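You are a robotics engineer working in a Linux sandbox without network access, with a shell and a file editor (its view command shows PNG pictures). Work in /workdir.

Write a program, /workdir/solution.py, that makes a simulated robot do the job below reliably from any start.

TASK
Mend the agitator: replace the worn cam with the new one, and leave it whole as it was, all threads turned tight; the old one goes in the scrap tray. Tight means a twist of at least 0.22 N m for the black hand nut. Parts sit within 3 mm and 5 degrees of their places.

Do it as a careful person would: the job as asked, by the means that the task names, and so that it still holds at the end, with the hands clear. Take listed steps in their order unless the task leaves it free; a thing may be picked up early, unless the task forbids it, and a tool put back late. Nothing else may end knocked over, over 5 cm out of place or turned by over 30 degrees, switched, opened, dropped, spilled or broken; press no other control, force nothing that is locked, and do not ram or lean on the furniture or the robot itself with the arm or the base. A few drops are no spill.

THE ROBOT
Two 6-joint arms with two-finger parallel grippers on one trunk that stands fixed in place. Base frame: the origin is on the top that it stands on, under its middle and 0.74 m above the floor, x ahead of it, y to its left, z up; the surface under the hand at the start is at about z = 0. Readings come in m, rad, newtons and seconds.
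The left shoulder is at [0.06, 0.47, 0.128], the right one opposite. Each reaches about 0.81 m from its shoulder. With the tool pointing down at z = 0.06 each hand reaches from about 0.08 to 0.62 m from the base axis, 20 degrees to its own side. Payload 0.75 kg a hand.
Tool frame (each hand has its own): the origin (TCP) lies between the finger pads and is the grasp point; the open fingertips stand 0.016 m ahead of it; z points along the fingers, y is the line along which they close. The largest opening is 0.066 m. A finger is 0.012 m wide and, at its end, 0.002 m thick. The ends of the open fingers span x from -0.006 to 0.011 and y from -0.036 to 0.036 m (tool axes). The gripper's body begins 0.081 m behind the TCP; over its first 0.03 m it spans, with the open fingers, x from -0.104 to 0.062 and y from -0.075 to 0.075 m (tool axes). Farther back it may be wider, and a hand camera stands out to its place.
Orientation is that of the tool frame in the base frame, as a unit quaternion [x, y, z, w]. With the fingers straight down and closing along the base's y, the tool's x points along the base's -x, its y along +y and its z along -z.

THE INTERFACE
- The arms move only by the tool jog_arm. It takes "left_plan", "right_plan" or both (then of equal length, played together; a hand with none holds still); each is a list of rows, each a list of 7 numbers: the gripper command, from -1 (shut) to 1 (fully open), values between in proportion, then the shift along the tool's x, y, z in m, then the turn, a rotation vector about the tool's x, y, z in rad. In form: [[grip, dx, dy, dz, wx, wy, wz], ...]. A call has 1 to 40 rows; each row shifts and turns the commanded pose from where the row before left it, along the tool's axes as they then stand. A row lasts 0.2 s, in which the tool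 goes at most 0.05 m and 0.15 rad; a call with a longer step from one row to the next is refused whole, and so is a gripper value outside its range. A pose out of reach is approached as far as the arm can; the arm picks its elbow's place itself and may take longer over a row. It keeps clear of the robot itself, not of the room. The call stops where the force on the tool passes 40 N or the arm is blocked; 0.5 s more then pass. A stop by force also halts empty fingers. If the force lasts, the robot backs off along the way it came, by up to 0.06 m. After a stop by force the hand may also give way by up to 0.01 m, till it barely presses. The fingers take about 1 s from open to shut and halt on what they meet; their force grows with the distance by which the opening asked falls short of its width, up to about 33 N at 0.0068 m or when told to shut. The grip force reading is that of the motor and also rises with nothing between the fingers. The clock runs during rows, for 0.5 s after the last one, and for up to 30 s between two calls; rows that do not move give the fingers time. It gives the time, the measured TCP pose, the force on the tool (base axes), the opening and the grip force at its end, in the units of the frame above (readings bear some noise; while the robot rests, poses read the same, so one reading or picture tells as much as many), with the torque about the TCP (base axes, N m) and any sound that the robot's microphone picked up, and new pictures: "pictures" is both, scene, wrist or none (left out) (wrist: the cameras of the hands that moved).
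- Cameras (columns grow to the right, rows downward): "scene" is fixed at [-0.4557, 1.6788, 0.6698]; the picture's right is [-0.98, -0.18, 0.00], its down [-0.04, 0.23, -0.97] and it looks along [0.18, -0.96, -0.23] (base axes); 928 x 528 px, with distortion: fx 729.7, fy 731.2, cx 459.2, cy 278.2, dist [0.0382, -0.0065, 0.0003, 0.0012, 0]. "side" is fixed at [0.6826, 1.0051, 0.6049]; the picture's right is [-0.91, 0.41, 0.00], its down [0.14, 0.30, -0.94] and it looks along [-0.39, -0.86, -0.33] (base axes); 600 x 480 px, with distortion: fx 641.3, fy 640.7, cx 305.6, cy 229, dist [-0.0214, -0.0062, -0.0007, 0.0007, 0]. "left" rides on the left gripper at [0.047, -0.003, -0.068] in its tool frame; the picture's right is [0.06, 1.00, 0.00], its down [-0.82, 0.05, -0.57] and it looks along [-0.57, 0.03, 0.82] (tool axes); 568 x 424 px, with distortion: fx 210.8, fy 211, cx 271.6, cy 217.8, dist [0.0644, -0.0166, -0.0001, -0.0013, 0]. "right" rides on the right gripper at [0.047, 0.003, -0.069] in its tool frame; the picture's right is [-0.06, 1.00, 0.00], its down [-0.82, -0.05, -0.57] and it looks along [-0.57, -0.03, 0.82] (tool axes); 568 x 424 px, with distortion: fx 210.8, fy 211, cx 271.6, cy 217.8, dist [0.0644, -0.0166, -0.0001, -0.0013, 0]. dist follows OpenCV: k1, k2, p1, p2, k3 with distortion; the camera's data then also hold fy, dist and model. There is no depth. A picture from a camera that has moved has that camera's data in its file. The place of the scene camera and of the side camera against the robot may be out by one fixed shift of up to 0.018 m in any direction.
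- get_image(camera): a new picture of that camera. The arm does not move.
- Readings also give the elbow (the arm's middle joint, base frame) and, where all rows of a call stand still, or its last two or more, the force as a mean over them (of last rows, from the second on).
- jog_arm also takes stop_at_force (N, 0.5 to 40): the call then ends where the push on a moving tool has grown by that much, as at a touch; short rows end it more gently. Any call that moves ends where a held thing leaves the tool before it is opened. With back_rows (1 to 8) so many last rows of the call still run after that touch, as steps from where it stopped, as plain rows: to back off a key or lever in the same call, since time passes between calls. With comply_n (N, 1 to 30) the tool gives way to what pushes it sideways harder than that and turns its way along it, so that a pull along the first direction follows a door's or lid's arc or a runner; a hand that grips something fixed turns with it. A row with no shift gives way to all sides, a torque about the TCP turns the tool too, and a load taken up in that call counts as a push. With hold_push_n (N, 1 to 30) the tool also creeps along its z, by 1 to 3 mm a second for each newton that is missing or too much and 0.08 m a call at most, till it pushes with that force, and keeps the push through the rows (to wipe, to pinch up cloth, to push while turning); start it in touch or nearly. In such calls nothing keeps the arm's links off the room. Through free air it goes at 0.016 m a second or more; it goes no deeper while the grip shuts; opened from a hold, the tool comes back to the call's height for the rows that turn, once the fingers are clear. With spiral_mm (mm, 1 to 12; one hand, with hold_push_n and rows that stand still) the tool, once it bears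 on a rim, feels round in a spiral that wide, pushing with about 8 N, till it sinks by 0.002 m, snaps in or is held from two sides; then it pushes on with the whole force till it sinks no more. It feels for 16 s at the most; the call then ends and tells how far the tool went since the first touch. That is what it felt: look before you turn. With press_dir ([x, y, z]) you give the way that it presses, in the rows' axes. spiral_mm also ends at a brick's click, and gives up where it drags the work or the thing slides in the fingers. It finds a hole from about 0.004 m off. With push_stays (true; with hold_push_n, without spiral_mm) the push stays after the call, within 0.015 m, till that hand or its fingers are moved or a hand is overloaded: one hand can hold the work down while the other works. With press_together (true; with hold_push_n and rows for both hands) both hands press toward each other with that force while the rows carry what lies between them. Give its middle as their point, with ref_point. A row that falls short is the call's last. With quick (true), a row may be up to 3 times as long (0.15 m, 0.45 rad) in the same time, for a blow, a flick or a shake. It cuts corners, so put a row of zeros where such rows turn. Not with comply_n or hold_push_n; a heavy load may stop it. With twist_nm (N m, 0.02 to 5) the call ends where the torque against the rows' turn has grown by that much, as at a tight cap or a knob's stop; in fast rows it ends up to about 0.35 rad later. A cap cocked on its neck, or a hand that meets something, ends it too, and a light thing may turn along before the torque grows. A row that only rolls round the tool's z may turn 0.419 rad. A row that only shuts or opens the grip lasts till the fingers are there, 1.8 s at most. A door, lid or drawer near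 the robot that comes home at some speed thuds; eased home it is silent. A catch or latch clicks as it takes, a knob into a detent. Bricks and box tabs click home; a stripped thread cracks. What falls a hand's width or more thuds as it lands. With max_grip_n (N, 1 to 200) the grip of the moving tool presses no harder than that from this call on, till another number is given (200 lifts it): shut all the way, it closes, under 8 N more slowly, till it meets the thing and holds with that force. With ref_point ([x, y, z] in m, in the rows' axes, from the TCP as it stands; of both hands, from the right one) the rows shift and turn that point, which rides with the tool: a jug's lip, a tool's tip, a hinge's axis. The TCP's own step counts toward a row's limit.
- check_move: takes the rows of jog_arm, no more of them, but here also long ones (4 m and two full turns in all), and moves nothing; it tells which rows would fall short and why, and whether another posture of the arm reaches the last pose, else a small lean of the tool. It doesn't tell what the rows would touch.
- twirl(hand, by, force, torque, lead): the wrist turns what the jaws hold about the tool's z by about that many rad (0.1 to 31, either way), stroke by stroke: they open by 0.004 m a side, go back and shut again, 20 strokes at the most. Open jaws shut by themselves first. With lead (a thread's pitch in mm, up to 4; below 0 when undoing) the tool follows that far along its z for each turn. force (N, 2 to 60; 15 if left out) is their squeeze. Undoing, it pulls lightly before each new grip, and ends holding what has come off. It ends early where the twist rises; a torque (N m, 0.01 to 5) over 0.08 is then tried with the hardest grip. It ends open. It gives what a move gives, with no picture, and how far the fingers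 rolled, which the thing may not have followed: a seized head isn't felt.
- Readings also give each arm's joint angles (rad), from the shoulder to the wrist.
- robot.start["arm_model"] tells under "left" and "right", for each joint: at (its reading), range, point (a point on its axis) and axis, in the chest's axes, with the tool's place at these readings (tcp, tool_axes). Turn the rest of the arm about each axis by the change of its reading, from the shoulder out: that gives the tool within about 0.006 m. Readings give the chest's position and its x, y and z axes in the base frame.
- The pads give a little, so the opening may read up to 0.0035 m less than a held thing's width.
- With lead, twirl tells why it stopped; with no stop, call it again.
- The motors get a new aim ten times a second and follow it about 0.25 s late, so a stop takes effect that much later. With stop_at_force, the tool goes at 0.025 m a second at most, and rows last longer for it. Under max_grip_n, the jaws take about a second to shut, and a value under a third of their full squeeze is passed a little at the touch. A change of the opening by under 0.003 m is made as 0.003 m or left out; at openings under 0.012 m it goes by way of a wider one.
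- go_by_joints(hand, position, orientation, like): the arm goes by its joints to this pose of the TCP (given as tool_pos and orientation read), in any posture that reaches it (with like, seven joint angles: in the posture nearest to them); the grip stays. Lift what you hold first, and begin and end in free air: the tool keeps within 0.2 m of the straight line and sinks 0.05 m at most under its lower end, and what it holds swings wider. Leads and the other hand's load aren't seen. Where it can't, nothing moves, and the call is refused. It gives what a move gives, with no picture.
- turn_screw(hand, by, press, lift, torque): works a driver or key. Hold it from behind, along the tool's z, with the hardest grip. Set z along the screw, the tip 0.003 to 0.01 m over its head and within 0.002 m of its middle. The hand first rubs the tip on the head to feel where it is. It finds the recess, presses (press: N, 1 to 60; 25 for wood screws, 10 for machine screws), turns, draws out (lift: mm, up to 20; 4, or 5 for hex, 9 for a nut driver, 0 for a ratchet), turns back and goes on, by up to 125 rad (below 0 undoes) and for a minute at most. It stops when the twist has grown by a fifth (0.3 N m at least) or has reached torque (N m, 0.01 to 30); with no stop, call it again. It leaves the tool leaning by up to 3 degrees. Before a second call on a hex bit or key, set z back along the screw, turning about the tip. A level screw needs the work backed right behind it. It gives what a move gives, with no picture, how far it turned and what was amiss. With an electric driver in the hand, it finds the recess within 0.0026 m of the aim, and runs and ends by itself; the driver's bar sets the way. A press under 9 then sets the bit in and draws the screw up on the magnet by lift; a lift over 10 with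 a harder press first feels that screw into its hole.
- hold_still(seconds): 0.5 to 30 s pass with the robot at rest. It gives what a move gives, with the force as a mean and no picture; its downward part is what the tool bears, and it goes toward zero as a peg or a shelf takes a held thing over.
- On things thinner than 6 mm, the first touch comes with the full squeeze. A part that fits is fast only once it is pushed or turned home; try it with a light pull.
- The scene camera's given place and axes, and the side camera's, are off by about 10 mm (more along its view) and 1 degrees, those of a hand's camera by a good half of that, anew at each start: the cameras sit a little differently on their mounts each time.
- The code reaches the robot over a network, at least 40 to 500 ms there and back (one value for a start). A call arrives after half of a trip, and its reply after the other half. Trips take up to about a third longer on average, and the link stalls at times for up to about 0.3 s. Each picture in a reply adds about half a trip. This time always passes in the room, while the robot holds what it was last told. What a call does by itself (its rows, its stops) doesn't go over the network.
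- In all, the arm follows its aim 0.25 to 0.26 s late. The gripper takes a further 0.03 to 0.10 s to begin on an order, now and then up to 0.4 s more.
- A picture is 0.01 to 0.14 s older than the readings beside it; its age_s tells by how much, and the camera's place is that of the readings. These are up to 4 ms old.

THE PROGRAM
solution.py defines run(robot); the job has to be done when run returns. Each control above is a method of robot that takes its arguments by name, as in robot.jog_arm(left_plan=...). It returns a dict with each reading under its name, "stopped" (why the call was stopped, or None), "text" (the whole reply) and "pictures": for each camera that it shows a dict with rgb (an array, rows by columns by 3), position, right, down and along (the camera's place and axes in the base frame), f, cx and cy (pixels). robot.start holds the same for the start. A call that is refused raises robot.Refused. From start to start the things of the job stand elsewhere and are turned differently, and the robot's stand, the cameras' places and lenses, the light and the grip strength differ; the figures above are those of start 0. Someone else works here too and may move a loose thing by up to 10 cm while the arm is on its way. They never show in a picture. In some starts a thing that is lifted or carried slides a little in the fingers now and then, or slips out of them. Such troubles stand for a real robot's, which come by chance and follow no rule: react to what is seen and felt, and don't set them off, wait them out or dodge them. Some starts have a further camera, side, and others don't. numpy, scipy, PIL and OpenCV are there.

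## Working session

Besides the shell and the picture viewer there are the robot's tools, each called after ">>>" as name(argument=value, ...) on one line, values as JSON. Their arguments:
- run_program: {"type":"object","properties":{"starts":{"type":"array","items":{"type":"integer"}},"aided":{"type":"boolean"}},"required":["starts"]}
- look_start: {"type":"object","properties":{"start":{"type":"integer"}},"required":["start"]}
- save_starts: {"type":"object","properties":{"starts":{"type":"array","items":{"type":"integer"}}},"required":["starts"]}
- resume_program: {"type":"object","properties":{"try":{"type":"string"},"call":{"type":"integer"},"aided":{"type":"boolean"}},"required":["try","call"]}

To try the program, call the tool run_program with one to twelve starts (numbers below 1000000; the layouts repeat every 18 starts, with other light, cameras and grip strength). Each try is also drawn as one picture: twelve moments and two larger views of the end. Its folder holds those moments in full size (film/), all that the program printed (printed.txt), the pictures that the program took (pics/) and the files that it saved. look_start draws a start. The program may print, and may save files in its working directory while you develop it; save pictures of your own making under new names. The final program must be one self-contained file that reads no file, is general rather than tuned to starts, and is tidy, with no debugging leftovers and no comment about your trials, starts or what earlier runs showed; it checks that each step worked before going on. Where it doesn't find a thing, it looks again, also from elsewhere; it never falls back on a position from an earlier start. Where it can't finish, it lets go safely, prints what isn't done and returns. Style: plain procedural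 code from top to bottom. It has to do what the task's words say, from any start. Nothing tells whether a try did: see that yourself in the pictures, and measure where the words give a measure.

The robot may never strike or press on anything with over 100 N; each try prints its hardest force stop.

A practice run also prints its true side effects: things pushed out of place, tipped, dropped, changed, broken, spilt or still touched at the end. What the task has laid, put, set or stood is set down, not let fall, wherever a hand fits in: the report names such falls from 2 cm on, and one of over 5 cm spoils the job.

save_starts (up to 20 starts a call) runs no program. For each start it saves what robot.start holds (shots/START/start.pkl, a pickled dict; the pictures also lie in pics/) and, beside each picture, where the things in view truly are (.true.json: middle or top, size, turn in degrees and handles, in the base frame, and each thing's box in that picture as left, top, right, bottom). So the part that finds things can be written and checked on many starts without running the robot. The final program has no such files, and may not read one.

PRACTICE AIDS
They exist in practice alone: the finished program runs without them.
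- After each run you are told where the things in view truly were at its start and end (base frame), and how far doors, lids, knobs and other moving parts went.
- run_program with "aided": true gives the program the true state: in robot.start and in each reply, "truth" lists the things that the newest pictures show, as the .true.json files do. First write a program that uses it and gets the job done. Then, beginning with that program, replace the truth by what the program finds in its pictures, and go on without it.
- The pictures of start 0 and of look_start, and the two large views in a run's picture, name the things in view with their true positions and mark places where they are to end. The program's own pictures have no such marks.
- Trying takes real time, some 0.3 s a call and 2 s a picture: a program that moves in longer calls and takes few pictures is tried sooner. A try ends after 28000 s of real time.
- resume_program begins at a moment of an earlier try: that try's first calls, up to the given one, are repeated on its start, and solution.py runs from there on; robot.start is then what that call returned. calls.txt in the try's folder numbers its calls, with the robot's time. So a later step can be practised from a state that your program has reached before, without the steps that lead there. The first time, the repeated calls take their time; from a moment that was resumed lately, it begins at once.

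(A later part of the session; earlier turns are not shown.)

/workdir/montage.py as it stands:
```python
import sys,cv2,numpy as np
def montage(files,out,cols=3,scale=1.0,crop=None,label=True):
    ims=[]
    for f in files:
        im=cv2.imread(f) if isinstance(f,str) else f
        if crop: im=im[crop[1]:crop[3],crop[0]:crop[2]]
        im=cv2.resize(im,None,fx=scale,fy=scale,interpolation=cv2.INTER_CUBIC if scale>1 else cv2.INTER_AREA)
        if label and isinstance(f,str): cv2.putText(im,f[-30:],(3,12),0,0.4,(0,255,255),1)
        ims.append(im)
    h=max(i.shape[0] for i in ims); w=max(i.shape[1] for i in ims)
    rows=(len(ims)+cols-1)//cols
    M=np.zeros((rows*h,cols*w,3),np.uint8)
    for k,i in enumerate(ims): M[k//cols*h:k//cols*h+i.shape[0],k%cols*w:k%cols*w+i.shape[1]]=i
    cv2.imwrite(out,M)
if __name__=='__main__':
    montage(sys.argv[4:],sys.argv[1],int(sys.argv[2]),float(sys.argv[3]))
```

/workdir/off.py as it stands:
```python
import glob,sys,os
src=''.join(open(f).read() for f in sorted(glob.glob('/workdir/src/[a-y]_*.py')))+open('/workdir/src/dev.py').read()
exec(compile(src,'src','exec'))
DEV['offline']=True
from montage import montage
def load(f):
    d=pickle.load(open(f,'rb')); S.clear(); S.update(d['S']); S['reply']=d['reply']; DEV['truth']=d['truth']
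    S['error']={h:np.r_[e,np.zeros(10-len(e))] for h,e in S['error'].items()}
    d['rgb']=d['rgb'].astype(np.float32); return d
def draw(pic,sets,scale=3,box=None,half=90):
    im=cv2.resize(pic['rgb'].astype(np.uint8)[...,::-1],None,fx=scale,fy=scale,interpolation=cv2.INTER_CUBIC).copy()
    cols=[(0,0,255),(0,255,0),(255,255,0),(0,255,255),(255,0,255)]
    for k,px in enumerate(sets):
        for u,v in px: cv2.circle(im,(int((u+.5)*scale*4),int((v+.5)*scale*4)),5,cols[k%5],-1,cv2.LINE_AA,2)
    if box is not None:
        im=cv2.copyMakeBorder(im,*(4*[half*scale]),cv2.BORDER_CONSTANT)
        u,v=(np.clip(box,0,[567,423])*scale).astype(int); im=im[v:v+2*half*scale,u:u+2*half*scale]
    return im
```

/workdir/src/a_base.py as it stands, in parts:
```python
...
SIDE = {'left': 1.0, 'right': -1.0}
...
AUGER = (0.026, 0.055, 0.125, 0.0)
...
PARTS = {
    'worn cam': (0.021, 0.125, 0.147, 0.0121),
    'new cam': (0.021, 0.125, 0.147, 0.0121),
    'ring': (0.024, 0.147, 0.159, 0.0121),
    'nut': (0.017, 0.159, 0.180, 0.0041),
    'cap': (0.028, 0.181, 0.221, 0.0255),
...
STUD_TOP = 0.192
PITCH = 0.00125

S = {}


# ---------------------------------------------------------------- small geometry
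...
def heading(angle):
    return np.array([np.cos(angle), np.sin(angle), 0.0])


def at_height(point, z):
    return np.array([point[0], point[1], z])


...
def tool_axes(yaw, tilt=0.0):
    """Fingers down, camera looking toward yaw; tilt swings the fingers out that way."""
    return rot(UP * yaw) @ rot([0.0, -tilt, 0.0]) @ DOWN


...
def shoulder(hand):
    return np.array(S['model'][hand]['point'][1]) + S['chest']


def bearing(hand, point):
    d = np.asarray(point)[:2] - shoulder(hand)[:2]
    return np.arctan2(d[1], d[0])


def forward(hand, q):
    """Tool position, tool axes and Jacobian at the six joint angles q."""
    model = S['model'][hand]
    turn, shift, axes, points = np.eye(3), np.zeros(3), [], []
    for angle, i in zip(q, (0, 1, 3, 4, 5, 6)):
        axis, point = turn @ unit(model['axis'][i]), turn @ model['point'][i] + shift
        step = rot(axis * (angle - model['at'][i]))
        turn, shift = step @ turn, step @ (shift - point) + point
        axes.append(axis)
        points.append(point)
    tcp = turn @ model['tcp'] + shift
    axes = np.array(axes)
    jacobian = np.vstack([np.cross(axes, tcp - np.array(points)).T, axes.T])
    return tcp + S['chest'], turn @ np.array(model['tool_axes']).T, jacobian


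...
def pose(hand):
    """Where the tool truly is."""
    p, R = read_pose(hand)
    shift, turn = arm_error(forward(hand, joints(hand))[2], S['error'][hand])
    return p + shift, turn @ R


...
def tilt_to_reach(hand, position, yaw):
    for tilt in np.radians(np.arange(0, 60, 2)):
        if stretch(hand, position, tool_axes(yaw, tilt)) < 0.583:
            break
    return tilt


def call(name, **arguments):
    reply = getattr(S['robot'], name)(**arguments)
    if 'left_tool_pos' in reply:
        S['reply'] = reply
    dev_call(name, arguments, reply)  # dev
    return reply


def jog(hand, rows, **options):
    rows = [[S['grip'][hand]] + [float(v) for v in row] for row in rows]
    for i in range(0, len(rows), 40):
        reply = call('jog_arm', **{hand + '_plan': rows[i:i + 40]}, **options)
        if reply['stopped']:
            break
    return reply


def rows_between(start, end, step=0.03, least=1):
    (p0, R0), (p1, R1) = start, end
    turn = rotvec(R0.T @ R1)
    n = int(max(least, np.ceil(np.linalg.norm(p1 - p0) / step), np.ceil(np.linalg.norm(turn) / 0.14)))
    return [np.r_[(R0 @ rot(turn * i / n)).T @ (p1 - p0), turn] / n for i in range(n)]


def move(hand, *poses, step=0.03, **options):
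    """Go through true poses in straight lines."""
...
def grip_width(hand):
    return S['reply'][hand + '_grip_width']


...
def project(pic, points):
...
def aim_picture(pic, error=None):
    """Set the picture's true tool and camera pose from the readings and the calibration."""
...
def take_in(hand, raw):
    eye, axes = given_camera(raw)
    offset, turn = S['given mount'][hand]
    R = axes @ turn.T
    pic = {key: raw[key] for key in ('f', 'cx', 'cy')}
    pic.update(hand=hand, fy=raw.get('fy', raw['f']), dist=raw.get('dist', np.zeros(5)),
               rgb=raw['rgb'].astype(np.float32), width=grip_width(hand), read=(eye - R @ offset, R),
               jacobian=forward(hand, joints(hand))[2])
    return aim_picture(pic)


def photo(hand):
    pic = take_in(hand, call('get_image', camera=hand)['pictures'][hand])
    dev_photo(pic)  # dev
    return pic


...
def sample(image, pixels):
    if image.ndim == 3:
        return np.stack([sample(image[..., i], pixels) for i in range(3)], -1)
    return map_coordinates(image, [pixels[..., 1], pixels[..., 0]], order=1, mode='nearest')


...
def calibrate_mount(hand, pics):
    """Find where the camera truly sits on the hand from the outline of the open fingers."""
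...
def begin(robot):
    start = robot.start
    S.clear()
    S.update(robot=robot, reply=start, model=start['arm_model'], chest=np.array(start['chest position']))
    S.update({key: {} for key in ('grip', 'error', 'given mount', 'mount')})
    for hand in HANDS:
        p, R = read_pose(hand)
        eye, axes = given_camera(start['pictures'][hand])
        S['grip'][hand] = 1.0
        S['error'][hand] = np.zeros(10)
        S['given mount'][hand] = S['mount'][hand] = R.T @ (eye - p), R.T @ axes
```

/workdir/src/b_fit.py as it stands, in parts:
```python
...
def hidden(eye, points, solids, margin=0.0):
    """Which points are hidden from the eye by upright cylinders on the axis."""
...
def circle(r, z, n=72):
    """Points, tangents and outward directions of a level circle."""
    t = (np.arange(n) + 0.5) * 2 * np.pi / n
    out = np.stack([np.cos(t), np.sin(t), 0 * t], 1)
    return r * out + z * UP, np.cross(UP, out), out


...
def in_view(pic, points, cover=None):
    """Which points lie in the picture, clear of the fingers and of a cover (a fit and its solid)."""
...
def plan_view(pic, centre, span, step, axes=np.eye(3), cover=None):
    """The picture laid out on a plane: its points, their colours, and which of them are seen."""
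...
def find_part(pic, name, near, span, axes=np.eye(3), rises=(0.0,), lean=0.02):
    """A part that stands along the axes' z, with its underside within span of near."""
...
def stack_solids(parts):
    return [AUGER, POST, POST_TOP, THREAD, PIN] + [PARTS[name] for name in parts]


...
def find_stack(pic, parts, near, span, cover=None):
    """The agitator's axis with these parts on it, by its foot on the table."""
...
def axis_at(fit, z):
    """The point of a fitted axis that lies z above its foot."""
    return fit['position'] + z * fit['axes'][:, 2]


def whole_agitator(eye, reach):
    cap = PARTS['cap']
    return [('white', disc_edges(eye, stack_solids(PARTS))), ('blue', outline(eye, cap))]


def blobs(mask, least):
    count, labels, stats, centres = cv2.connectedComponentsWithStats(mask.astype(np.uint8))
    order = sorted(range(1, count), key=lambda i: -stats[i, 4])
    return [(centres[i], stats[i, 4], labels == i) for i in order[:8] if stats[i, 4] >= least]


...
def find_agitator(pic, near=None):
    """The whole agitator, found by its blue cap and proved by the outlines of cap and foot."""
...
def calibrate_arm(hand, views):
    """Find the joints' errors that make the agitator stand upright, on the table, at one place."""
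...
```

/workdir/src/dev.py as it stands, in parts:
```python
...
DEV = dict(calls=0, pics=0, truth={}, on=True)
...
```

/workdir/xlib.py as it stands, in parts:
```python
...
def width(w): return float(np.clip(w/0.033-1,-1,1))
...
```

View /workdir/v/a.png

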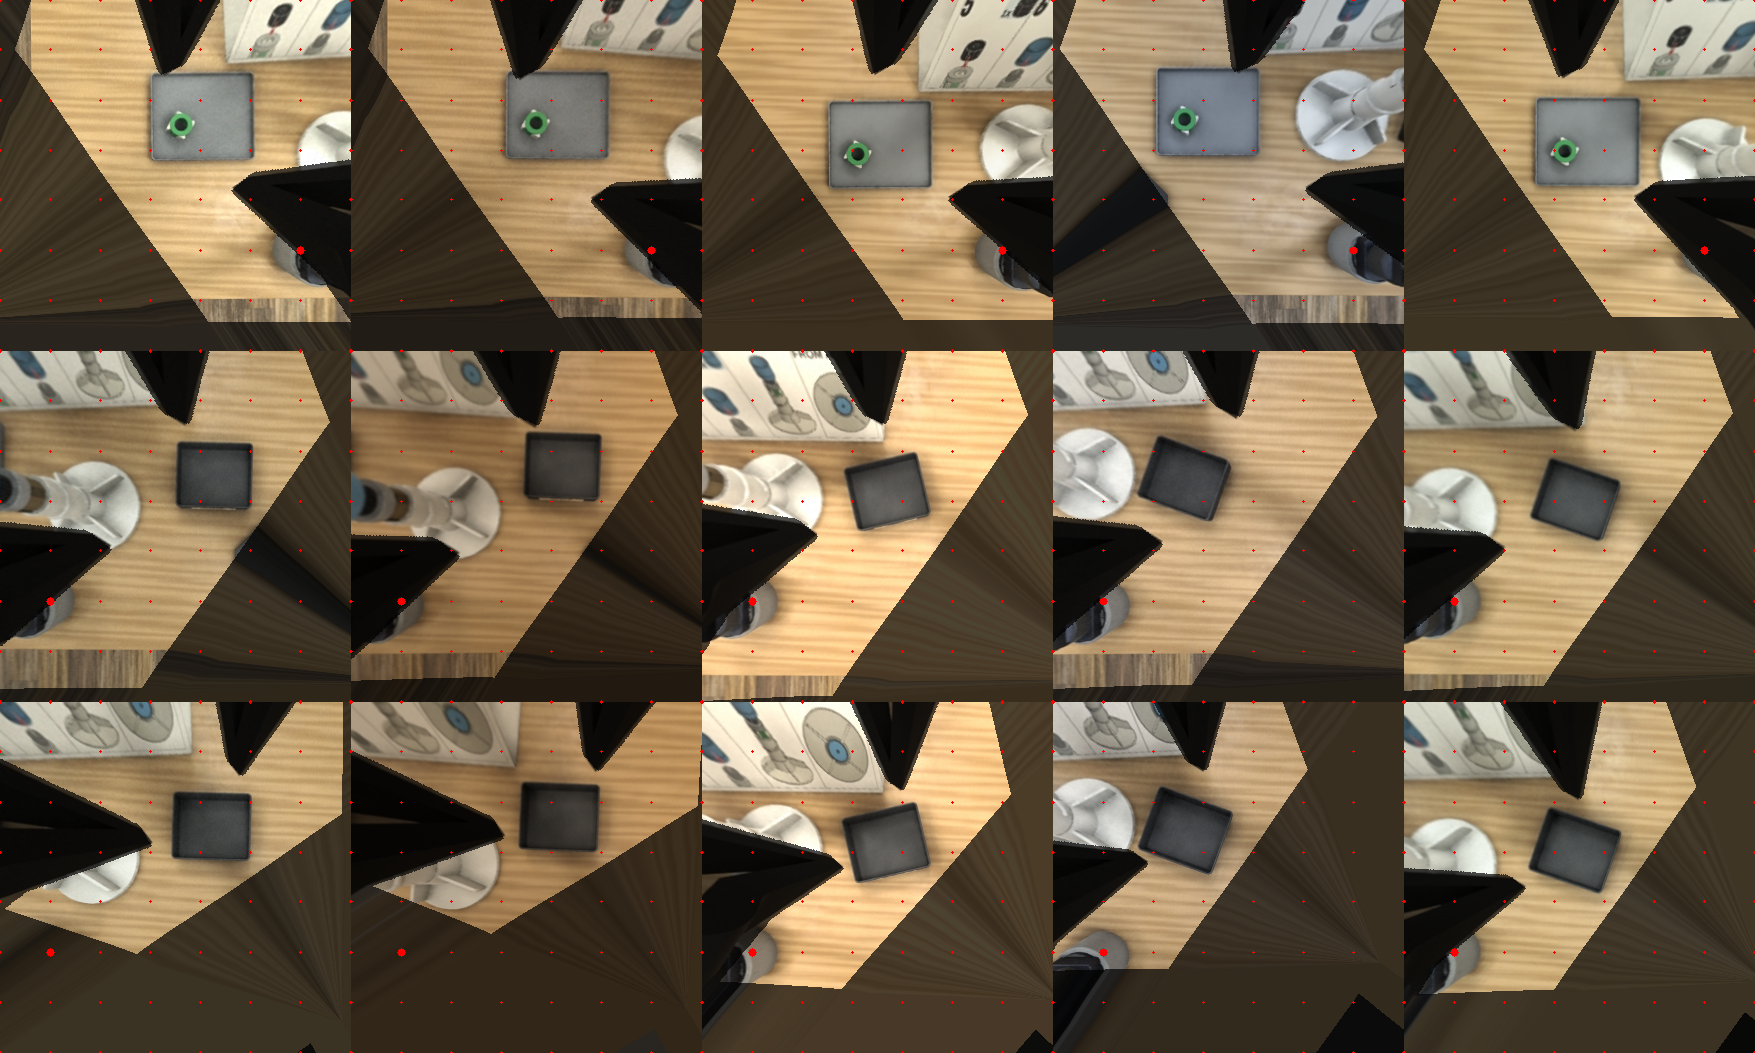

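```bash
cd /workdir && python3 montage.py v/a.png 6 0.5 $(for s in $(seq 0 17); do ls shots/$s/pics/*right*.png; done)
```

```text
(no output)
```

View /workdir/v/a.png

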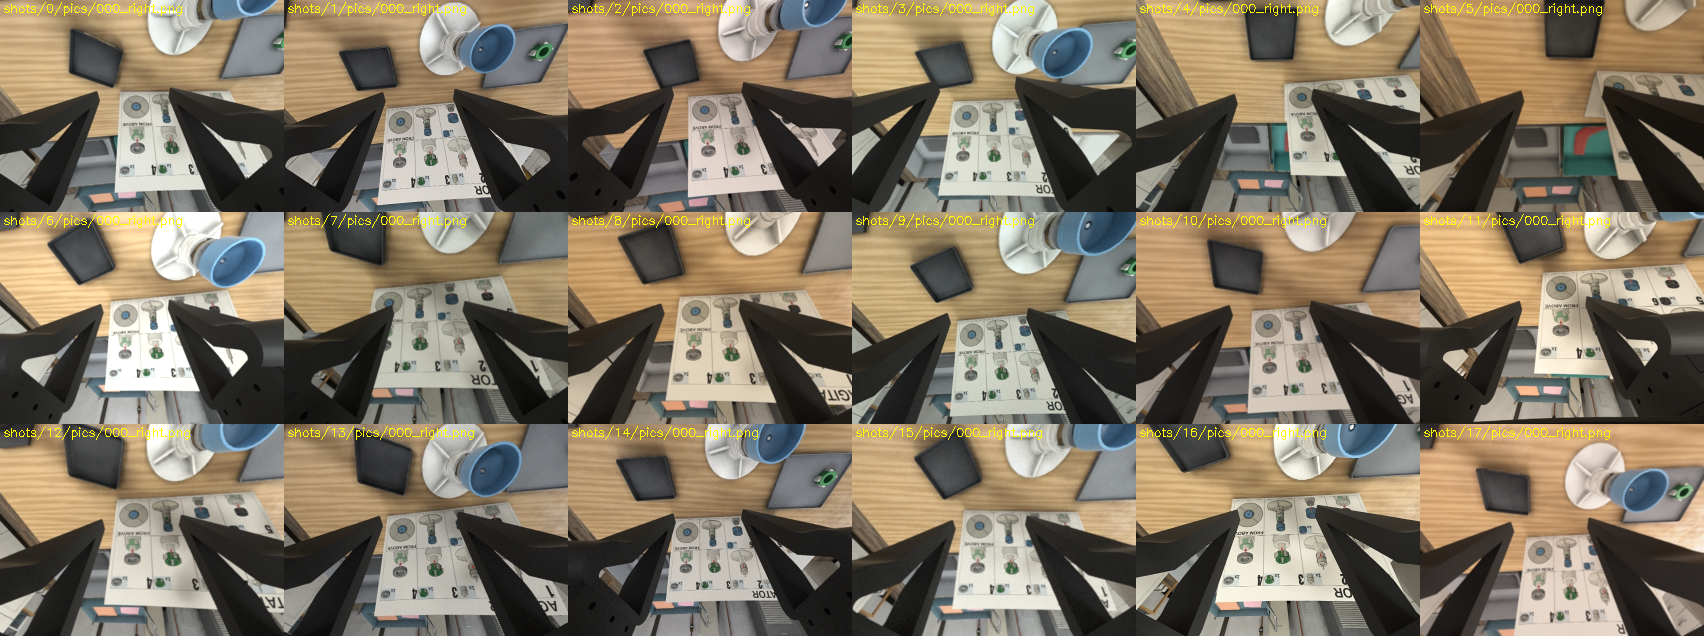

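```bash
cd /workdir && for r in 008 010 013 ; do echo "=== $r"; sed -n '/^def run/,$p' runs/${r}_start0/solution.py | head -70; done; grep -v ">>" runs/008_start0/dbg.txt | tail -22 | cut -c1-260
```

```text
=== 008
def run(robot):
    begin(robot)
    S['open pics']={h:[take_in(h,robot.start['pictures'][h])] for h in HANDS}
    for h in HANDS: move(h,rest_pose(h))
    S['A']={}
    for h in HANDS:
        A=S['A'][h]=calibrate(h); note('AGITATOR',h,A*1e3,tr('base'))
        move(h,view_pose(h,A,0.17,0.27),rest_pose(h))
    save_state()
    h='left'; A=S['A'][h]; yaw=bearing(h,A); R=tool_axes(yaw,np.radians(85))
    goal=at_height(A,0.103)
    move(h,(goal-0.12*R[:,2]+0.08*UP,R),(goal-0.09*R[:,2],R)); show(h,'pre'); photo(h)
    settle(h,goal-0.05*R[:,2],R,within=0.0015,tries=2,back=-R[:,2]); show(h,'pre2'); photo(h)
    move(h,(goal,R),step=0.01); show(h,'in'); photo(h)
    set_grip(h,0); show(h,'shut','base','auger'); photo(h); show(h,'shut','base','auger')
    r=jog(h,[np.zeros(6)]*8,hold_push_n=15,press_dir=list(R.T@-UP),push_stays=True); show(h,'pressed'); photo(h); show(h,'pressed','base','auger')
    call('get_image',camera='side'); save_state()
    h='right'; A=S['A'][h]; R=tool_axes(bearing(h,A))
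    move(h,(at_height(A,0.265),R)); settle(h,at_height(A,0.25),R,within=0.0015,tries=3); show(h,'over'); photo(h)
    move(h,(at_height(A,0.208),R),step=0.01); show(h,'at cap'); photo(h)
    set_grip(h,0,15); show(h,'shut'); photo(h); save_state()
    for k in range(10):
        jog(h,[np.r_[R.T@(0.005*UP),0,0,0]]); photo(h); show(h,'pull','cap','base'); show('left')
    call('get_image',camera='side'); save_state()
=== 010
def run(robot):
    load_state(robot,'/workdir/runs/009_start0/state_82.pkl')
    h='right'; p,R=pose(h)
    A=np.array([0.2188,-0.0302,0]); R=tool_axes(bearing(h,A))
    set_grip(h,0.046)
    settle(h,at_height(A,0.182),R,within=0.001,tries=3); show(h,'at'); photo(h); show(h,'at','nut','base')
    set_grip(h,0,200); photo(h); show(h,'shut','nut','base','auger'); photo('left'); save_state()
    for k in range(4):
        r=call('twirl',hand=h,by=-6.28,force=30,torque=1.0,lead=-2.0); note(r['text'].replace('\n',' / ') if k==0 else '')
        photo(h); show(h,'tw','nut','base','auger','ring'); photo('left'); save_state()
=== 013
def run(robot):
    load_state(robot,'/workdir/runs/012_start0/state_150.pkl')
    h='right'; A=np.array([0.2190,-0.0305,0]); R=tool_axes(bearing(h,A))
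    for k in range(3):
        jog(h,[[0,0,-0.005,0,0,0]]*2); photo(h); show(h,'up','nut'); photo('left')
    roll(h,0); photo(h); show(h,'rolled','nut'); save_state()
    park(h,'nut',np.array([0.18,-0.19,0]),0.04)
    for name,z in (('ring',0.166),('worn cam',0.145)):
        move(h,view_pose(h,A,0.07,0.23)); photo(h)
        move(h,(at_height(A,0.225),R)); photo(h)
        settle(h,at_height(A,z+0.03),R,within=0.001,tries=2); photo(h); show(h,'over',name)
        settle(h,at_height(A,z),R,within=0.001,tries=2); photo(h); show(h,'at',name)
        set_grip(h,0,15); photo(h); show(h,'shut',name); photo('left'); save_state()
        for k in range(8):
            jog(h,[[0,0,-0.005,0,0,0]]*2); photo(h); show(h,'up',name,'base')
        photo('left'); save_state()
        if name=='ring': park(h,name,np.array([0.14,-0.27,0]),0.04)
        else: park(h,name,np.array([0.308,-0.278,0]),0.06)
    for d,z in ((0.12,0.2),(0.07,0.23),(0,0.24),(0,0.21)):
        move(h,view_pose(h,A,d,z)); photo(h)
    call('get_image',camera='side'); save_state()
[41 48s] at cap right [219.61 -22.08 197.68] z [-0.35 -1.74] yaw 70.726 F [2.2, 8.5, 1.8] Tz -0.020 w 66.000 0.100 
[43 50s] shut right [220.7  -22.97 196.98] z [-0.23 -1.51] yaw 70.708 F [-0.2, 4.8, -0.7] Tz 0.000 w 55.100 12.600 
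[46 51s] pull right [220.42 -24.27 197.25] z [-0.37 -1.9 ] yaw 70.720 F [-2.6, -6.6, -11.3] Tz -0.040 w 55.200 13.000 cap:[219, -34, 201] y-53 t0 | base:[219, -34, 96] y-53 t0
[46 51s]  left [223.99 -30.   103.05] z [ 17.74 -54.46] yaw -71.961 F [-0.7, 0.6, 14.3] Tz 0.070 w 48.100 32.700 
[48 52s] pull right [220.07 -24.7  198.59] z [-0.59 -2.76] yaw 70.782 F [-3.5, -8.8, -14.7] Tz -0.010 w 55.300 13.400 cap:[219, -35, 201] y-53 t0 | base:[219, -35, 96] y-53 t0
[48 52s]  left [223.68 -30.51 103.06] z [ 17.68 -54.48] yaw -72.028 F [-0.6, 2.1, 15.3] Tz -0.050 w 48.100 32.800 
[50 52s] pull right [219.88 -25.33 201.58] z [-0.68 -2.82] yaw 70.653 F [-3.0, -7.3, -16.7] Tz -0.030 w 55.700 14.900 cap:[219, -35, 201] y-53 t0 | base:[219, -35, 96] y-53 t0
[50 52s]  left [223.68 -30.61 103.06] z [ 17.64 -54.5 ] yaw -72.075 F [-0.4, 1.8, 14.6] Tz -0.040 w 48.100 32.300 
[52 53s] pull right [220.43 -24.75 211.71] z [-0.57 -2.77] yaw 70.672 F [-0.8, -1.6, -4.5] Tz -0.030 w 55.100 12.400 cap:[220, -34, 211] y-52 t0 | base:[219, -35, 96] y-53 t0
[52 53s]  left [223.78 -30.61 102.96] z [ 17.68 -54.48] yaw -72.028 F [-1.6, 0.4, 14.2] Tz 0.050 w 48.100 32.000 
[54 54s] pull right [220.55 -23.72 218.86] z [-0.39 -2.22] yaw 70.658 F [0.4, -0.8, -3.2] Tz -0.020 w 55.100 12.700 cap:[220, -33, 218] y-52 t1 | base:[219, -35, 96] y-53 t0
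[54 54s]  left [223.78 -30.6  102.95] z [ 17.74 -54.47] yaw -71.964 F [-0.2, 0.6, 14.9] Tz -0.110 w 48.100 32.200 
[56 55s] pull right [220.29 -24.3  225.57] z [-0.44 -2.14] yaw 70.638 F [-1.0, -2.5, -3.0] Tz -0.060 w 55.100 12.100 cap:[220, -34, 224] y-52 t1 | base:[219, -35, 96] y-53 t0
[56 55s]  left [223.78 -30.6  102.95] z [ 17.63 -54.51] yaw -72.076 F [0.1, 0.4, 15.3] Tz -0.070 w 48.100 32.500 
[58 56s] pull right [220.33 -24.41 234.52] z [-0.27 -1.76] yaw 70.722 F [-2.3, -5.4, -4.6] Tz -0.050 w 55.100 12.600 cap:[219, -34, 233] y-52 t1 | base:[219, -35, 96] y-53 t0
[58 56s]  left [223.78 -30.6  102.95] z [ 17.74 -54.47] yaw -71.964 F [0.0, 0.1, 14.8] Tz -0.040 w 48.100 32.700 
[60 57s] pull right [220.07 -24.8  241.36] z [-0.14 -1.53] yaw 70.785 F [-2.0, -7.3, -4.5] Tz -0.020 w 55.100 12.800 cap:[219, -35, 240] y-52 t2 | base:[219, -35, 96] y-53 t0
[60 57s]  left [223.78 -30.6  102.95] z [ 17.74 -54.47] yaw -71.964 F [-0.5, 0.5, 15.9] Tz -0.060 w 48.100 32.100 
[62 58s] pull right [220.42 -24.48 248.2 ] z [ 0.03 -1.15] yaw 70.855 F [-3.0, -8.8, -4.1] Tz -0.080 w 55.100 12.000 cap:[220, -34, 247] y-52 t2 | base:[219, -35, 96] y-53 t0
[62 58s]  left [223.78 -30.59 102.95] z [ 17.74 -54.47] yaw -71.964 F [-1.1, 1.5, 15.3] Tz -0.070 w 48.100 31.700 
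[64 59s] pull right [220.47 -24.95 253.22] z [ 0.05 -1.15] yaw 70.911 F [-3.1, -8.7, -6.2] Tz -0.060 w 55.100 12.100 cap:[219, -35, 252] y-52 t2 | base:[219, -35, 96] y-53 t0
[64 59s]  left [223.78 -30.59 102.95] z [ 17.74 -54.47] yaw -71.964 F [-0.4, 1.6, 15.2] Tz -0.030 w 48.100 32.500 
```

```bash
cd /workdir && python3 - <<'EOF'
import json,glob,numpy as np
for s in range(18):
    T={}
    for f in glob.glob(f'shots/{s}/pics/*.true.json'):
        for t in json.load(open(f))['things']:
            if 'centre' in t: T[t['name']]=t
    a=np.array(T['agitator base']['centre'][:2]); 
    print(s,a,'L %.3f R %.3f'%(np.hypot(*(a-[.06,.47])),np.hypot(*(a-[.06,-.47]))),'mast %.3f'%np.hypot(*a),'scrap',T['scrap tray']['centre'][:2],'cam',T['new cam']['centre'][:2],'leaf',T['agitator leaflet']['centre'][:2],T['agitator base']['yaw'])
EOF
grep ">>" runs/008_start0/dbg.txt runs/013_start0/dbg.txt | cut -c1-400 | tail -12
```

```text
0 [ 0.218 -0.028] L 0.522 R 0.469 mast 0.220 scrap [0.308, -0.278] cam [0.295, 0.285] leaf [0.53, -0.021] -53.0
1 [0.243 0.013] L 0.492 R 0.517 mast 0.243 scrap [0.286, -0.235] cam [0.295, 0.285] leaf [0.541, -0.028] -105.0
2 [ 0.228 -0.017] L 0.515 R 0.483 mast 0.229 scrap [0.307, -0.251] cam [0.295, 0.285] leaf [0.528, -0.023] -127.0
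3 [ 0.257 -0.001] L 0.511 R 0.509 mast 0.257 scrap [0.311, -0.236] cam [0.295, 0.285] leaf [0.543, -0.047] -78.0
4 [ 0.185 -0.09 ] L 0.574 R 0.400 mast 0.206 scrap [0.243, -0.326] cam [0.245, 0.235] leaf [0.477, -0.068] -91.0
5 [ 0.18  -0.115] L 0.597 R 0.375 mast 0.214 scrap [0.263, -0.328] cam [0.245, 0.235] leaf [0.479, -0.036] -80.0
6 [0.252 0.007] L 0.501 R 0.514 mast 0.252 scrap [0.241, -0.277] cam [0.245, 0.285] leaf [0.494, -0.036] -109.0
7 [0.173 0.008] L 0.476 R 0.491 mast 0.173 scrap [0.199, -0.243] cam [0.195, 0.285] leaf [0.439, -0.041] -80.0
8 [ 0.196 -0.047] L 0.535 R 0.444 mast 0.202 scrap [0.26, -0.335] cam [0.245, 0.235] leaf [0.489, -0.09] -101.0
9 [ 0.2   -0.002] L 0.492 R 0.488 mast 0.200 scrap [0.278, -0.26] cam [0.295, 0.285] leaf [0.537, -0.052] -108.0
10 [ 0.182 -0.044] L 0.528 R 0.443 mast 0.187 scrap [0.307, -0.264] cam [0.295, 0.285] leaf [0.54, -0.032] -118.0
11 [ 0.204 -0.049] L 0.539 R 0.445 mast 0.210 scrap [0.215, -0.27] cam [0.195, 0.285] leaf [0.415, -0.05] -84.0
12 [ 0.189 -0.028] L 0.514 R 0.460 mast 0.191 scrap [0.204, -0.257] cam [0.195, 0.285] leaf [0.421, -0.015] -109.0
13 [0.26  0.025] L 0.488 R 0.534 mast 0.261 scrap [0.245, -0.17] cam [0.245, 0.335] leaf [0.485, 0.007] -89.0
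14 [ 0.199 -0.01 ] L 0.500 R 0.481 mast 0.199 scrap [0.285, -0.279] cam [0.295, 0.285] leaf [0.526, -0.024] -123.0
15 [ 0.23  -0.024] L 0.522 R 0.477 mast 0.231 scrap [0.292, -0.264] cam [0.295, 0.285] leaf [0.527, -0.047] -139.0
16 [0.207 0.004] L 0.489 R 0.496 mast 0.207 scrap [0.191, -0.283] cam [0.195, 0.285] leaf [0.442, -0.02] -108.0
17 [0.251 0.017] L 0.492 R 0.523 mast 0.252 scrap [0.277, -0.258] cam [0.295, 0.285] leaf [0.542, -0.018] -82.0
runs/008_start0/dbg.txt:[51 53s]    >> jog_arm {} ['heard: pop']
runs/013_start0/dbg.txt:[164 185s]    >> jog_arm {'stop_at_force': 5} ["stopped in row 8 (right hand): the force on the tool changed by as much as was asked; the commanded pose now lies on the row's line, as far along as the tool got"]
runs/013_start0/dbg.txt:[203 218s]    >> jog_arm {'stop_at_force': 5} ["stopped in row 8 (right hand): the force on the tool changed by as much as was asked; the commanded pose now lies on the row's line, as far along as the tool got"]
runs/013_start0/dbg.txt:[243 254s]    >> jog_arm {'stop_at_force': 5} ["stopped in row 10 (right hand): the force on the tool changed by as much as was asked; the commanded pose now lies on the row's line, as far along as the tool got"]
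```

```bash
cd /workdir && python3 - <<'EOF'
s=open('src/a_base.py').read()
s=s.replace('''S = {}

''','''S = {}


class Trouble(Exception):
    """A step did not work."""

''',1)
old=s[s.index("def jog(hand, rows, **options):"):s.index("def rows_between(")]
new='''def jog(hand, rows, **options):
    """Play rows of shift and turn; raises Trouble if a part is lost or the arm is stopped unasked."""
    rows = [[S['grip'][hand]] + [float(v) for v in row] for row in rows]
    for i in range(0, len(rows), 40):
        reply = call('jog_arm', **{hand + '_plan': rows[i:i + 40]}, **options)
        held = S['held'].get(hand)
        if held and (grip_width(hand) < held['width'] - 0.008 or 'left the' in (reply['stopped'] or '')):
            raise Trouble(f"the {held['name']} slipped out of the fingers")
        if reply['stopped'] and not options:
            raise Trouble(f"the {hand} arm was stopped: {reply['stopped']}")
        if reply['stopped']:
            break
    return reply


'''
s=s.replace(old,new)
s=s.replace("rgb=raw['rgb'].astype(np.float32), width","rgb=raw['rgb'].astype(np.float32) * S['balance'][hand], width")
s=s.replace("    S.update({key: {} for key in ('grip', 'error', 'given mount', 'mount')})\n","    S.update({key: {} for key in ('grip', 'error', 'given mount', 'mount', 'balance', 'held', 'stack', 'place')})\n")
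s=s.replace("        S['grip'][hand] = 1.0\n","        S['grip'][hand] = S['balance'][hand] = 1.0\n")
open('src/a_base.py','w').write(s)
EOF
cat > t3.py <<'EOF'
exec(open('off.py').read())
for st in (4,5,11,13,7,3):
  for n in (2,12):
    if not os.path.exists(f'runs/017_start{st}/p{n+4:03d}.pkl'): continue
    last=load(f'runs/017_start{st}/p{n+4:03d}.pkl'); hand=last['hand']
    C=[];W=[]
    for k in range(4):
        pic=pickle.load(open(f'runs/017_start{st}/p{n+k:03d}.pkl','rb')); pic['rgb']=pic['rgb'].astype(np.float32)
        if st!=3: aim_picture(pic)
        fit=find_agitator(pic,at_height(np.array(DEV['truth']['agitator base']['centre']),0))
        if not fit: continue
        eye=(pic['eye']-fit['position'])@fit['axes']
        X=np.vstack([circle(0.075,0.004,36)[0]]+[circle(0.026,z,24)[0] for z in (.07,.09,.11)])
        X=X[~hidden(eye,X,stack_solids(PARTS),-0.002)]@fit['axes'].T+fit['position']
        C.append(sample(pic['rgb'],project(pic,X[in_view(pic,X)])))
        X=circle(.115,0,36)[0]+fit['position']; W.append(sample(pic['rgb'],project(pic,X[in_view(pic,X)])))
    if not C: continue
    C=np.vstack(C); ok=C.max(1)<245; W=np.vstack(W)
    w=np.median(C[ok]/C[ok].mean(1,keepdims=True),0); wood=np.median(W,0)
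    print(st,hand,len(C),ok.sum(),np.median(C,0),w,'wood',wood/wood[1],wood/w/(wood/w)[1])
EOF
python3 t3.py
```

```text
4 left 296 248 [202.7  198.61 180.16] [1.05 1.03 0.92] wood [1.18 1.   0.72] [1.15 1.   0.81]
4 right 293 287 [181.58 179.57 164.68] [1.03 1.02 0.95] wood [1.18 1.   0.71] [1.17 1.   0.77]
5 left 283 279 [190.41 180.42 159.79] [1.07 1.02 0.91] wood [1.22 1.   0.69] [1.16 1.   0.78]
5 right 291 291 [160.79 144.6  122.36] [1.12 1.02 0.87] wood [1.28 1.   0.65] [1.16 1.   0.76]
11 left 294 287 [196.59 186.15 164.72] [1.06 1.02 0.91] wood [1.11 1.   0.71] [1.06 1.   0.8 ]
11 right 295 251 [208.15 194.54 173.59] [1.08 1.02 0.9 ] wood [1.25 1.   0.69] [1.18 1.   0.77]
13 left 297 297 [167.89 172.37 175.46] [0.98 1.01 1.02] wood [1.14 1.   0.82] [1.18 1.   0.8 ]
13 right 295 294 [180.34 176.85 171.08] [1.02 1.01 0.97] wood [1.17 1.   0.74] [1.15 1.   0.77]
7 left 288 241 [196.37 195.89 180.91] [1.03 1.03 0.94] wood [1.14 1.   0.74] [1.14 1.   0.8 ]
7 right 294 291 [177.69 177.41 163.9 ] [1.02 1.03 0.95] wood [1.15 1.   0.74] [1.16 1.   0.8 ]
3 left 153 90 [232.6  230.02 213.29] [1.06 1.02 0.92] wood [1.19 1.   0.73] [1.14 1.   0.81]
```

```bash
cd /workdir && cat > src/c_survey.py <<'EOF'
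# ---------------------------------------------------------------- looking round

def rest_pose(hand):
    position = np.array([0.2, 0.35 * SIDE[hand], 0.28])
    return position, tool_axes(bearing(hand, position))


def view_pose(hand, point, distance, z, tilt=0.0):
    """A pose that looks at a point from a distance before it, on the line from the shoulder."""
    yaw = bearing(hand, point)
    distance = min(distance, reach_to(hand, point) - 0.13)
    position = at_height(point, z) - distance * heading(yaw)
    return position, tool_axes(yaw, max(tilt, tilt_to_reach(hand, position, yaw)))


def go_to_rest(hand):
    p, R = pose(hand)
    z = max(p[2], 0.24)
    move(hand, view_pose(hand, p, 0.0, z), view_pose(hand, p, np.clip(reach_to(hand, p) - 0.25, 0, 0.12), z),
         rest_pose(hand))


def calibrate_colour(hand, views):
    """Balance the camera's colours on the cream plastic of the agitator."""
    colours = []
    for pic, fit in views:
        X = np.vstack([circle(0.075, 0.004, 36)[0]] + [circle(AUGER[0], z, 24)[0] for z in (0.07, 0.09, 0.11)])
        X = X[~hidden((pic['eye'] - fit['position']) @ fit['axes'], X, stack_solids(PARTS), -0.002)]
        X = X @ fit['axes'].T + fit['position']
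        colours.append(sample(pic['rgb'], project(pic, X[in_view(pic, X)])))
    colours = np.vstack(colours)
    dimmer = colours[colours.max(1) <= np.median(colours.max(1))]
    tint = np.median(dimmer / dimmer.mean(1, keepdims=True), 0)
    S['balance'][hand] = CREAM / (tint * np.median(colours.mean(1)))


def look_for_agitator(hand, pics):
    for x, y in ((0.22, 0.0), (0.22, -0.12), (0.22, 0.12), (0.34, 0.0), (0.14, 0.0)):
        move(hand, view_pose(hand, (x, y), 0.22, 0.3, np.radians(15)))
        pics.append(photo(hand))
        if calibrate_mount(hand, pics[-3:]):
            fit = find_agitator(aim_picture(pics[-1]))
            if fit:
                return at_height(axis_at(fit, 0.2), 0.0)
    raise Trouble('the agitator was not found')


def calibrate(hand):
    """Calibrate one arm and its camera on a few views of the whole agitator."""
    S['error'][hand] = np.zeros(10)
    pics, views = [take_in(hand, S['robot'].start['pictures'][hand])], []
    place = look_for_agitator(hand, pics)
    for distance, z, tilt in ((0.18, 0.27, 0), (0.2, 0.15, 30), (0.11, 0.23, 10), (0.05, 0.275, 0)):
        move(hand, view_pose(hand, place, distance, z, np.radians(tilt)))
        pics.append(photo(hand))
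        calibrate_mount(hand, pics[-6:])
        fit = find_agitator(aim_picture(pics[-1]), place)
        if fit is None:
            raise Trouble('the agitator was lost from view')
        views.append((pics[-1], fit))
        place, worst = calibrate_arm(hand, views)
        if worst > 1.3:
            raise Trouble('the views of the agitator disagree')
    calibrate_colour(hand, views)
    S['stack'][hand] = upright(place)


def look_at_stack(hand):
    """Find the agitator's axis afresh, from wider off if it is not where it was."""
    near = S['stack'][hand]['position']
    for distance, z, span in ((0.05, 0.25, 0.03), (0.12, 0.27, 0.13), (0.02, 0.28, 0.13), (0.2, 0.28, 0.2)):
        move(hand, view_pose(hand, near, distance, z))
        fit = find_stack(photo(hand), S['on'], near, span)
        if fit:
            S['stack'][hand] = fit
            return fit
    raise Trouble('the agitator was not seen with the parts that it should carry')


def table_map(pic, centre, z):
    """Points of a level plane, and where it shows bare table or something dark and colourless."""
    points, colours, seen = plan_view(pic, at_height(centre, z), 0.24, MAP_STEP)
    logs = np.log(cv2.blur(colours, (3, 3)) + 8)
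    warm = seen & (logs[..., 0] - logs[..., 2] > 0.2)
    change = logs - np.median(logs[warm if warm.mean() > 0.03 else seen], 0)
    light = change.mean(2)
    tint = np.linalg.norm(change - light[..., None], axis=2)
    return points, seen & (tint < 0.17) & (np.abs(light) < 0.55), seen & (tint > 0.12) & (light < -0.3)


def room_in(mask):
    """How far each point of a map is from the edge of the mask."""
    return cv2.distanceTransform(np.pad(mask, 1).astype(np.uint8), cv2.DIST_L2, 5)[1:-1, 1:-1] * MAP_STEP


def free_spot(hand):
    """A place on the bare table, near the agitator, with room for a part and for the hand."""
    for x, y, least in ((0.04, 0.23, 0.06), (0.28, 0.42, 0.06), (0.08, 0.25, 0.05), (0.3, 0.3, 0.05)):
        centre = np.array([x, y * SIDE[hand], 0.0])
        move(hand, view_pose(hand, centre, 0.05, 0.3))
        points, bare, _ = table_map(photo(hand), centre, 0.0)
        way = np.linalg.norm(points - S['stack'][hand]['position'], axis=2)
        reach = reach_to(hand, points)
        good = ((room_in(bare) > least) & (way > 0.16) & (np.linalg.norm(points, axis=2) > 0.18)
                & (reach > 0.17) & (reach < 0.42) & (points[..., 0] > -0.03))
        if good.any():
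            return points[good][np.argmin(way[good])]
    raise Trouble('no free place was found on the table')


def tray_in(pic, near):
    """The middle of the scrap tray's floor: the deepest point of a dark patch of the tray's width."""
    points, bare, dark = table_map(pic, near, 0.02)
    dark = cv2.morphologyEx(dark.astype(np.uint8), cv2.MORPH_CLOSE, np.ones((5, 5)))
    room = room_in(dark)
    room[np.linalg.norm(points - S['stack'][pic['hand']]['position'], axis=2) < 0.12] = 0
    for _, _, patch in blobs(room > 0.045, 1):
        deepest = room[patch].max()
        centre = points[patch & (room > deepest - 0.004)].mean(0)
        around = np.abs(np.linalg.norm(points - centre, axis=2) - 0.105) < 0.01
        if deepest < 0.075 and bare[around].mean() > 0.25:
            return at_height(centre, TRAY_FLOOR)
    return None


def look_for_tray(hand):
    for x, y in ((0.26, 0.27), (0.16, 0.25), (0.36, 0.22), (0.32, 0.4)):
        centre = np.array([x, y * SIDE[hand], 0.0])
        move(hand, view_pose(hand, centre, 0.08, 0.3))
        tray = tray_in(photo(hand), centre)
        if tray is not None:
            return tray
    raise Trouble('the scrap tray was not found')


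def look_for_part(hand, name):
    """Find a part that lies about: where it was last seen, else on this hand's side of the table."""
    sweep = [np.array([x, y * SIDE[hand], 0.0]) for x, y in ((0.25, 0.28), (0.08, 0.22), (0.2, 0.12), (0.32, 0.15),
                                                              (0.3, 0.42))]
    for near in ([S['place'][name]] if name in S['place'] else []) + sweep:
        move(hand, view_pose(hand, near, 0.04, 0.25))
        fit = find_part(photo(hand), name, near, 0.15)
        if fit:
            return fit
    raise Trouble(f'the {name} was not found')


def dog_angle(pic, fit):
    """The direction of one of the new cam's four white dogs."""
    X, _, out = circle(0.0232, 0.019)
    blue = sample(pic['rgb'][..., 2], project(pic, X + fit['position']))
    return np.angle((blue * (out[:, 0] + 1j * out[:, 1]) ** 4).sum()) / 4


EOF
python3 - <<'EOF'
s=open('/workdir/src/a_base.py').read()
s=s.replace('''def forward(hand, q):''','''def reach_to(hand, points):
    return np.linalg.norm(np.asarray(points)[..., :2] - shoulder(hand)[:2], axis=-1)


def forward(hand, q):''')
s=s.replace('''PITCH = 0.00125
''','''PITCH = 0.00125
TRAY_FLOOR = 0.005
CREAM = np.array([192.0, 186.0, 170.0])
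MAP_STEP = 0.003
''')
open('/workdir/src/a_base.py','w').write(s)
s=open('/workdir/src/b_fit.py').read()
s=s.replace('''def whole_agitator(eye''','''def upright(position):
    return dict(position=position, axes=np.eye(3))


def whole_agitator(eye''')
open('/workdir/src/b_fit.py','w').write(s)
EOF
cat > t3.py <<'EOF'
exec(open('off.py').read())
ims=[]
for st in (4,5,11,13,7):
    for n in (7,8,9,10):
        pic=load(f'runs/017_start{st}/p{n:03d}.pkl'); T=np.array(DEV['truth']['new cam']['centre'])
        t=time.time(); f=find_part(pic,'new cam',at_height(T,0)+[.03,.04,0],0.15)
        print(st,n,(f['position']*1e3,round(f['share'],2),f['count'],round(np.degrees(dog_angle(pic,f)))) if f else None,T*1e3,round(time.time()-t,2))
    for n in (16,17):
        pic=load(f'runs/017_start{st}/p{n:03d}.pkl'); S['stack']={'right':upright(at_height(DEV['truth']['agitator base']['centre'],0))}
        print('tray',tray_in(pic,np.array([.26,-.27,0])),DEV['truth']['scrap tray']['centre'])
    for n in (6,16):
        pic=load(f'runs/017_start{st}/p{n:03d}.pkl')
        c=np.array([.15,.27*SIDE[pic['hand']],0])
        P,bare,dark=table_map(pic,c,0); _,col,seen=plan_view(pic,c,.24,MAP_STEP)
        ims+=[col.astype(np.uint8)[...,::-1].copy(),(np.dstack([dark,bare,~seen])*200).astype(np.uint8)]
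montage(ims,'v/a.png',8,1.3)
EOF
python3 t3.py
```

```text
4 7 (array([244.03, 243.45,   1.12]), np.float64(0.87), 117, 7) [245. 235.  16.] 0.06
4 8 (array([244.  , 243.31,   2.77]), np.float64(0.82), 109, 7) [245. 235.  16.] 0.1
4 9 (array([243.88, 243.15,   4.17]), np.float64(0.76), 99, 7) [245. 235.  16.] 0.12
4 10 (array([244.98, 242.07,   1.72]), np.float64(0.72), 98, 8) [245. 235.  16.] 0.13
tray [ 0.25 -0.33  0.01] [0.243, -0.326, 0.015]
tray [ 0.25 -0.33  0.01] [0.243, -0.326, 0.015]
5 7 (array([247.67, 236.12,   0.  ]), np.float64(0.87), 118, 7) [245. 235.  16.] 0.04
5 8 (array([247.2 , 236.73,   2.27]), np.float64(0.85), 114, 7) [245. 235.  16.] 0.1
5 9 (array([247.04, 236.81,   3.34]), np.float64(0.82), 108, 7) [245. 235.  16.] 0.12
5 10 (array([247.94, 235.6 ,   1.65]), np.float64(0.74), 101, 8) [245. 235.  16.] 0.1
tray [ 0.26 -0.32  0.01] [0.263, -0.328, 0.015]
tray [ 0.27 -0.32  0.01] [0.263, -0.328, 0.015]
11 7 (array([188.75, 291.23,   0.47]), np.float64(0.9), 122, 7) [195. 285.  16.] 0.05
11 8 (array([188.86, 291.2 ,   2.32]), np.float64(0.84), 113, 7) [195. 285.  16.] 0.12
11 9 (array([189.23, 291.2 ,   3.49]), np.float64(0.85), 110, 8) [195. 285.  16.] 0.1
11 10 (array([189.97, 290.97,   0.9 ]), np.float64(0.75), 102, 7) [195. 285.  16.] 0.12
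tray [ 0.21 -0.27  0.01] [0.215, -0.27, 0.015]
tray [ 0.21 -0.27  0.01] [0.215, -0.27, 0.015]
13 7 (array([253.05, 336.43,   0.52]), np.float64(0.84), 115, 7) [245. 335.  16.] 0.05
13 8 (array([253.13, 335.55,   1.3 ]), np.float64(0.77), 105, 7) [245. 335.  16.] 0.1
13 9 (array([252.8 , 335.31,   2.51]), np.float64(0.69), 93, 7) [245. 335.  16.] 0.12
13 10 (array([253.89, 334.65,   1.04]), np.float64(0.79), 108, 7) [245. 335.  16.] 0.11
tray [ 0.24 -0.17  0.01] [0.245, -0.17, 0.015]
tray [ 0.24 -0.17  0.01] [0.245, -0.17, 0.015]
7 7 (array([196.14, 281.69,   3.21]), np.float64(0.9), 121, 6) [195. 285.  16.] 0.04
7 8 (array([196.89, 281.77,   5.13]), np.float64(0.83), 111, 6) [195. 285.  16.] 0.07
7 9 (array([197.77, 281.24,   6.73]), np.float64(0.73), 95, 7) [195. 285.  16.] 0.11
7 10 (array([197.17, 283.28,   4.26]), np.float64(0.76), 103, 8) [195. 285.  16.] 0.11
tray [ 0.2  -0.25  0.01] [0.199, -0.243, 0.015]
tray [ 0.2  -0.25  0.01] [0.199, -0.243, 0.015]
```

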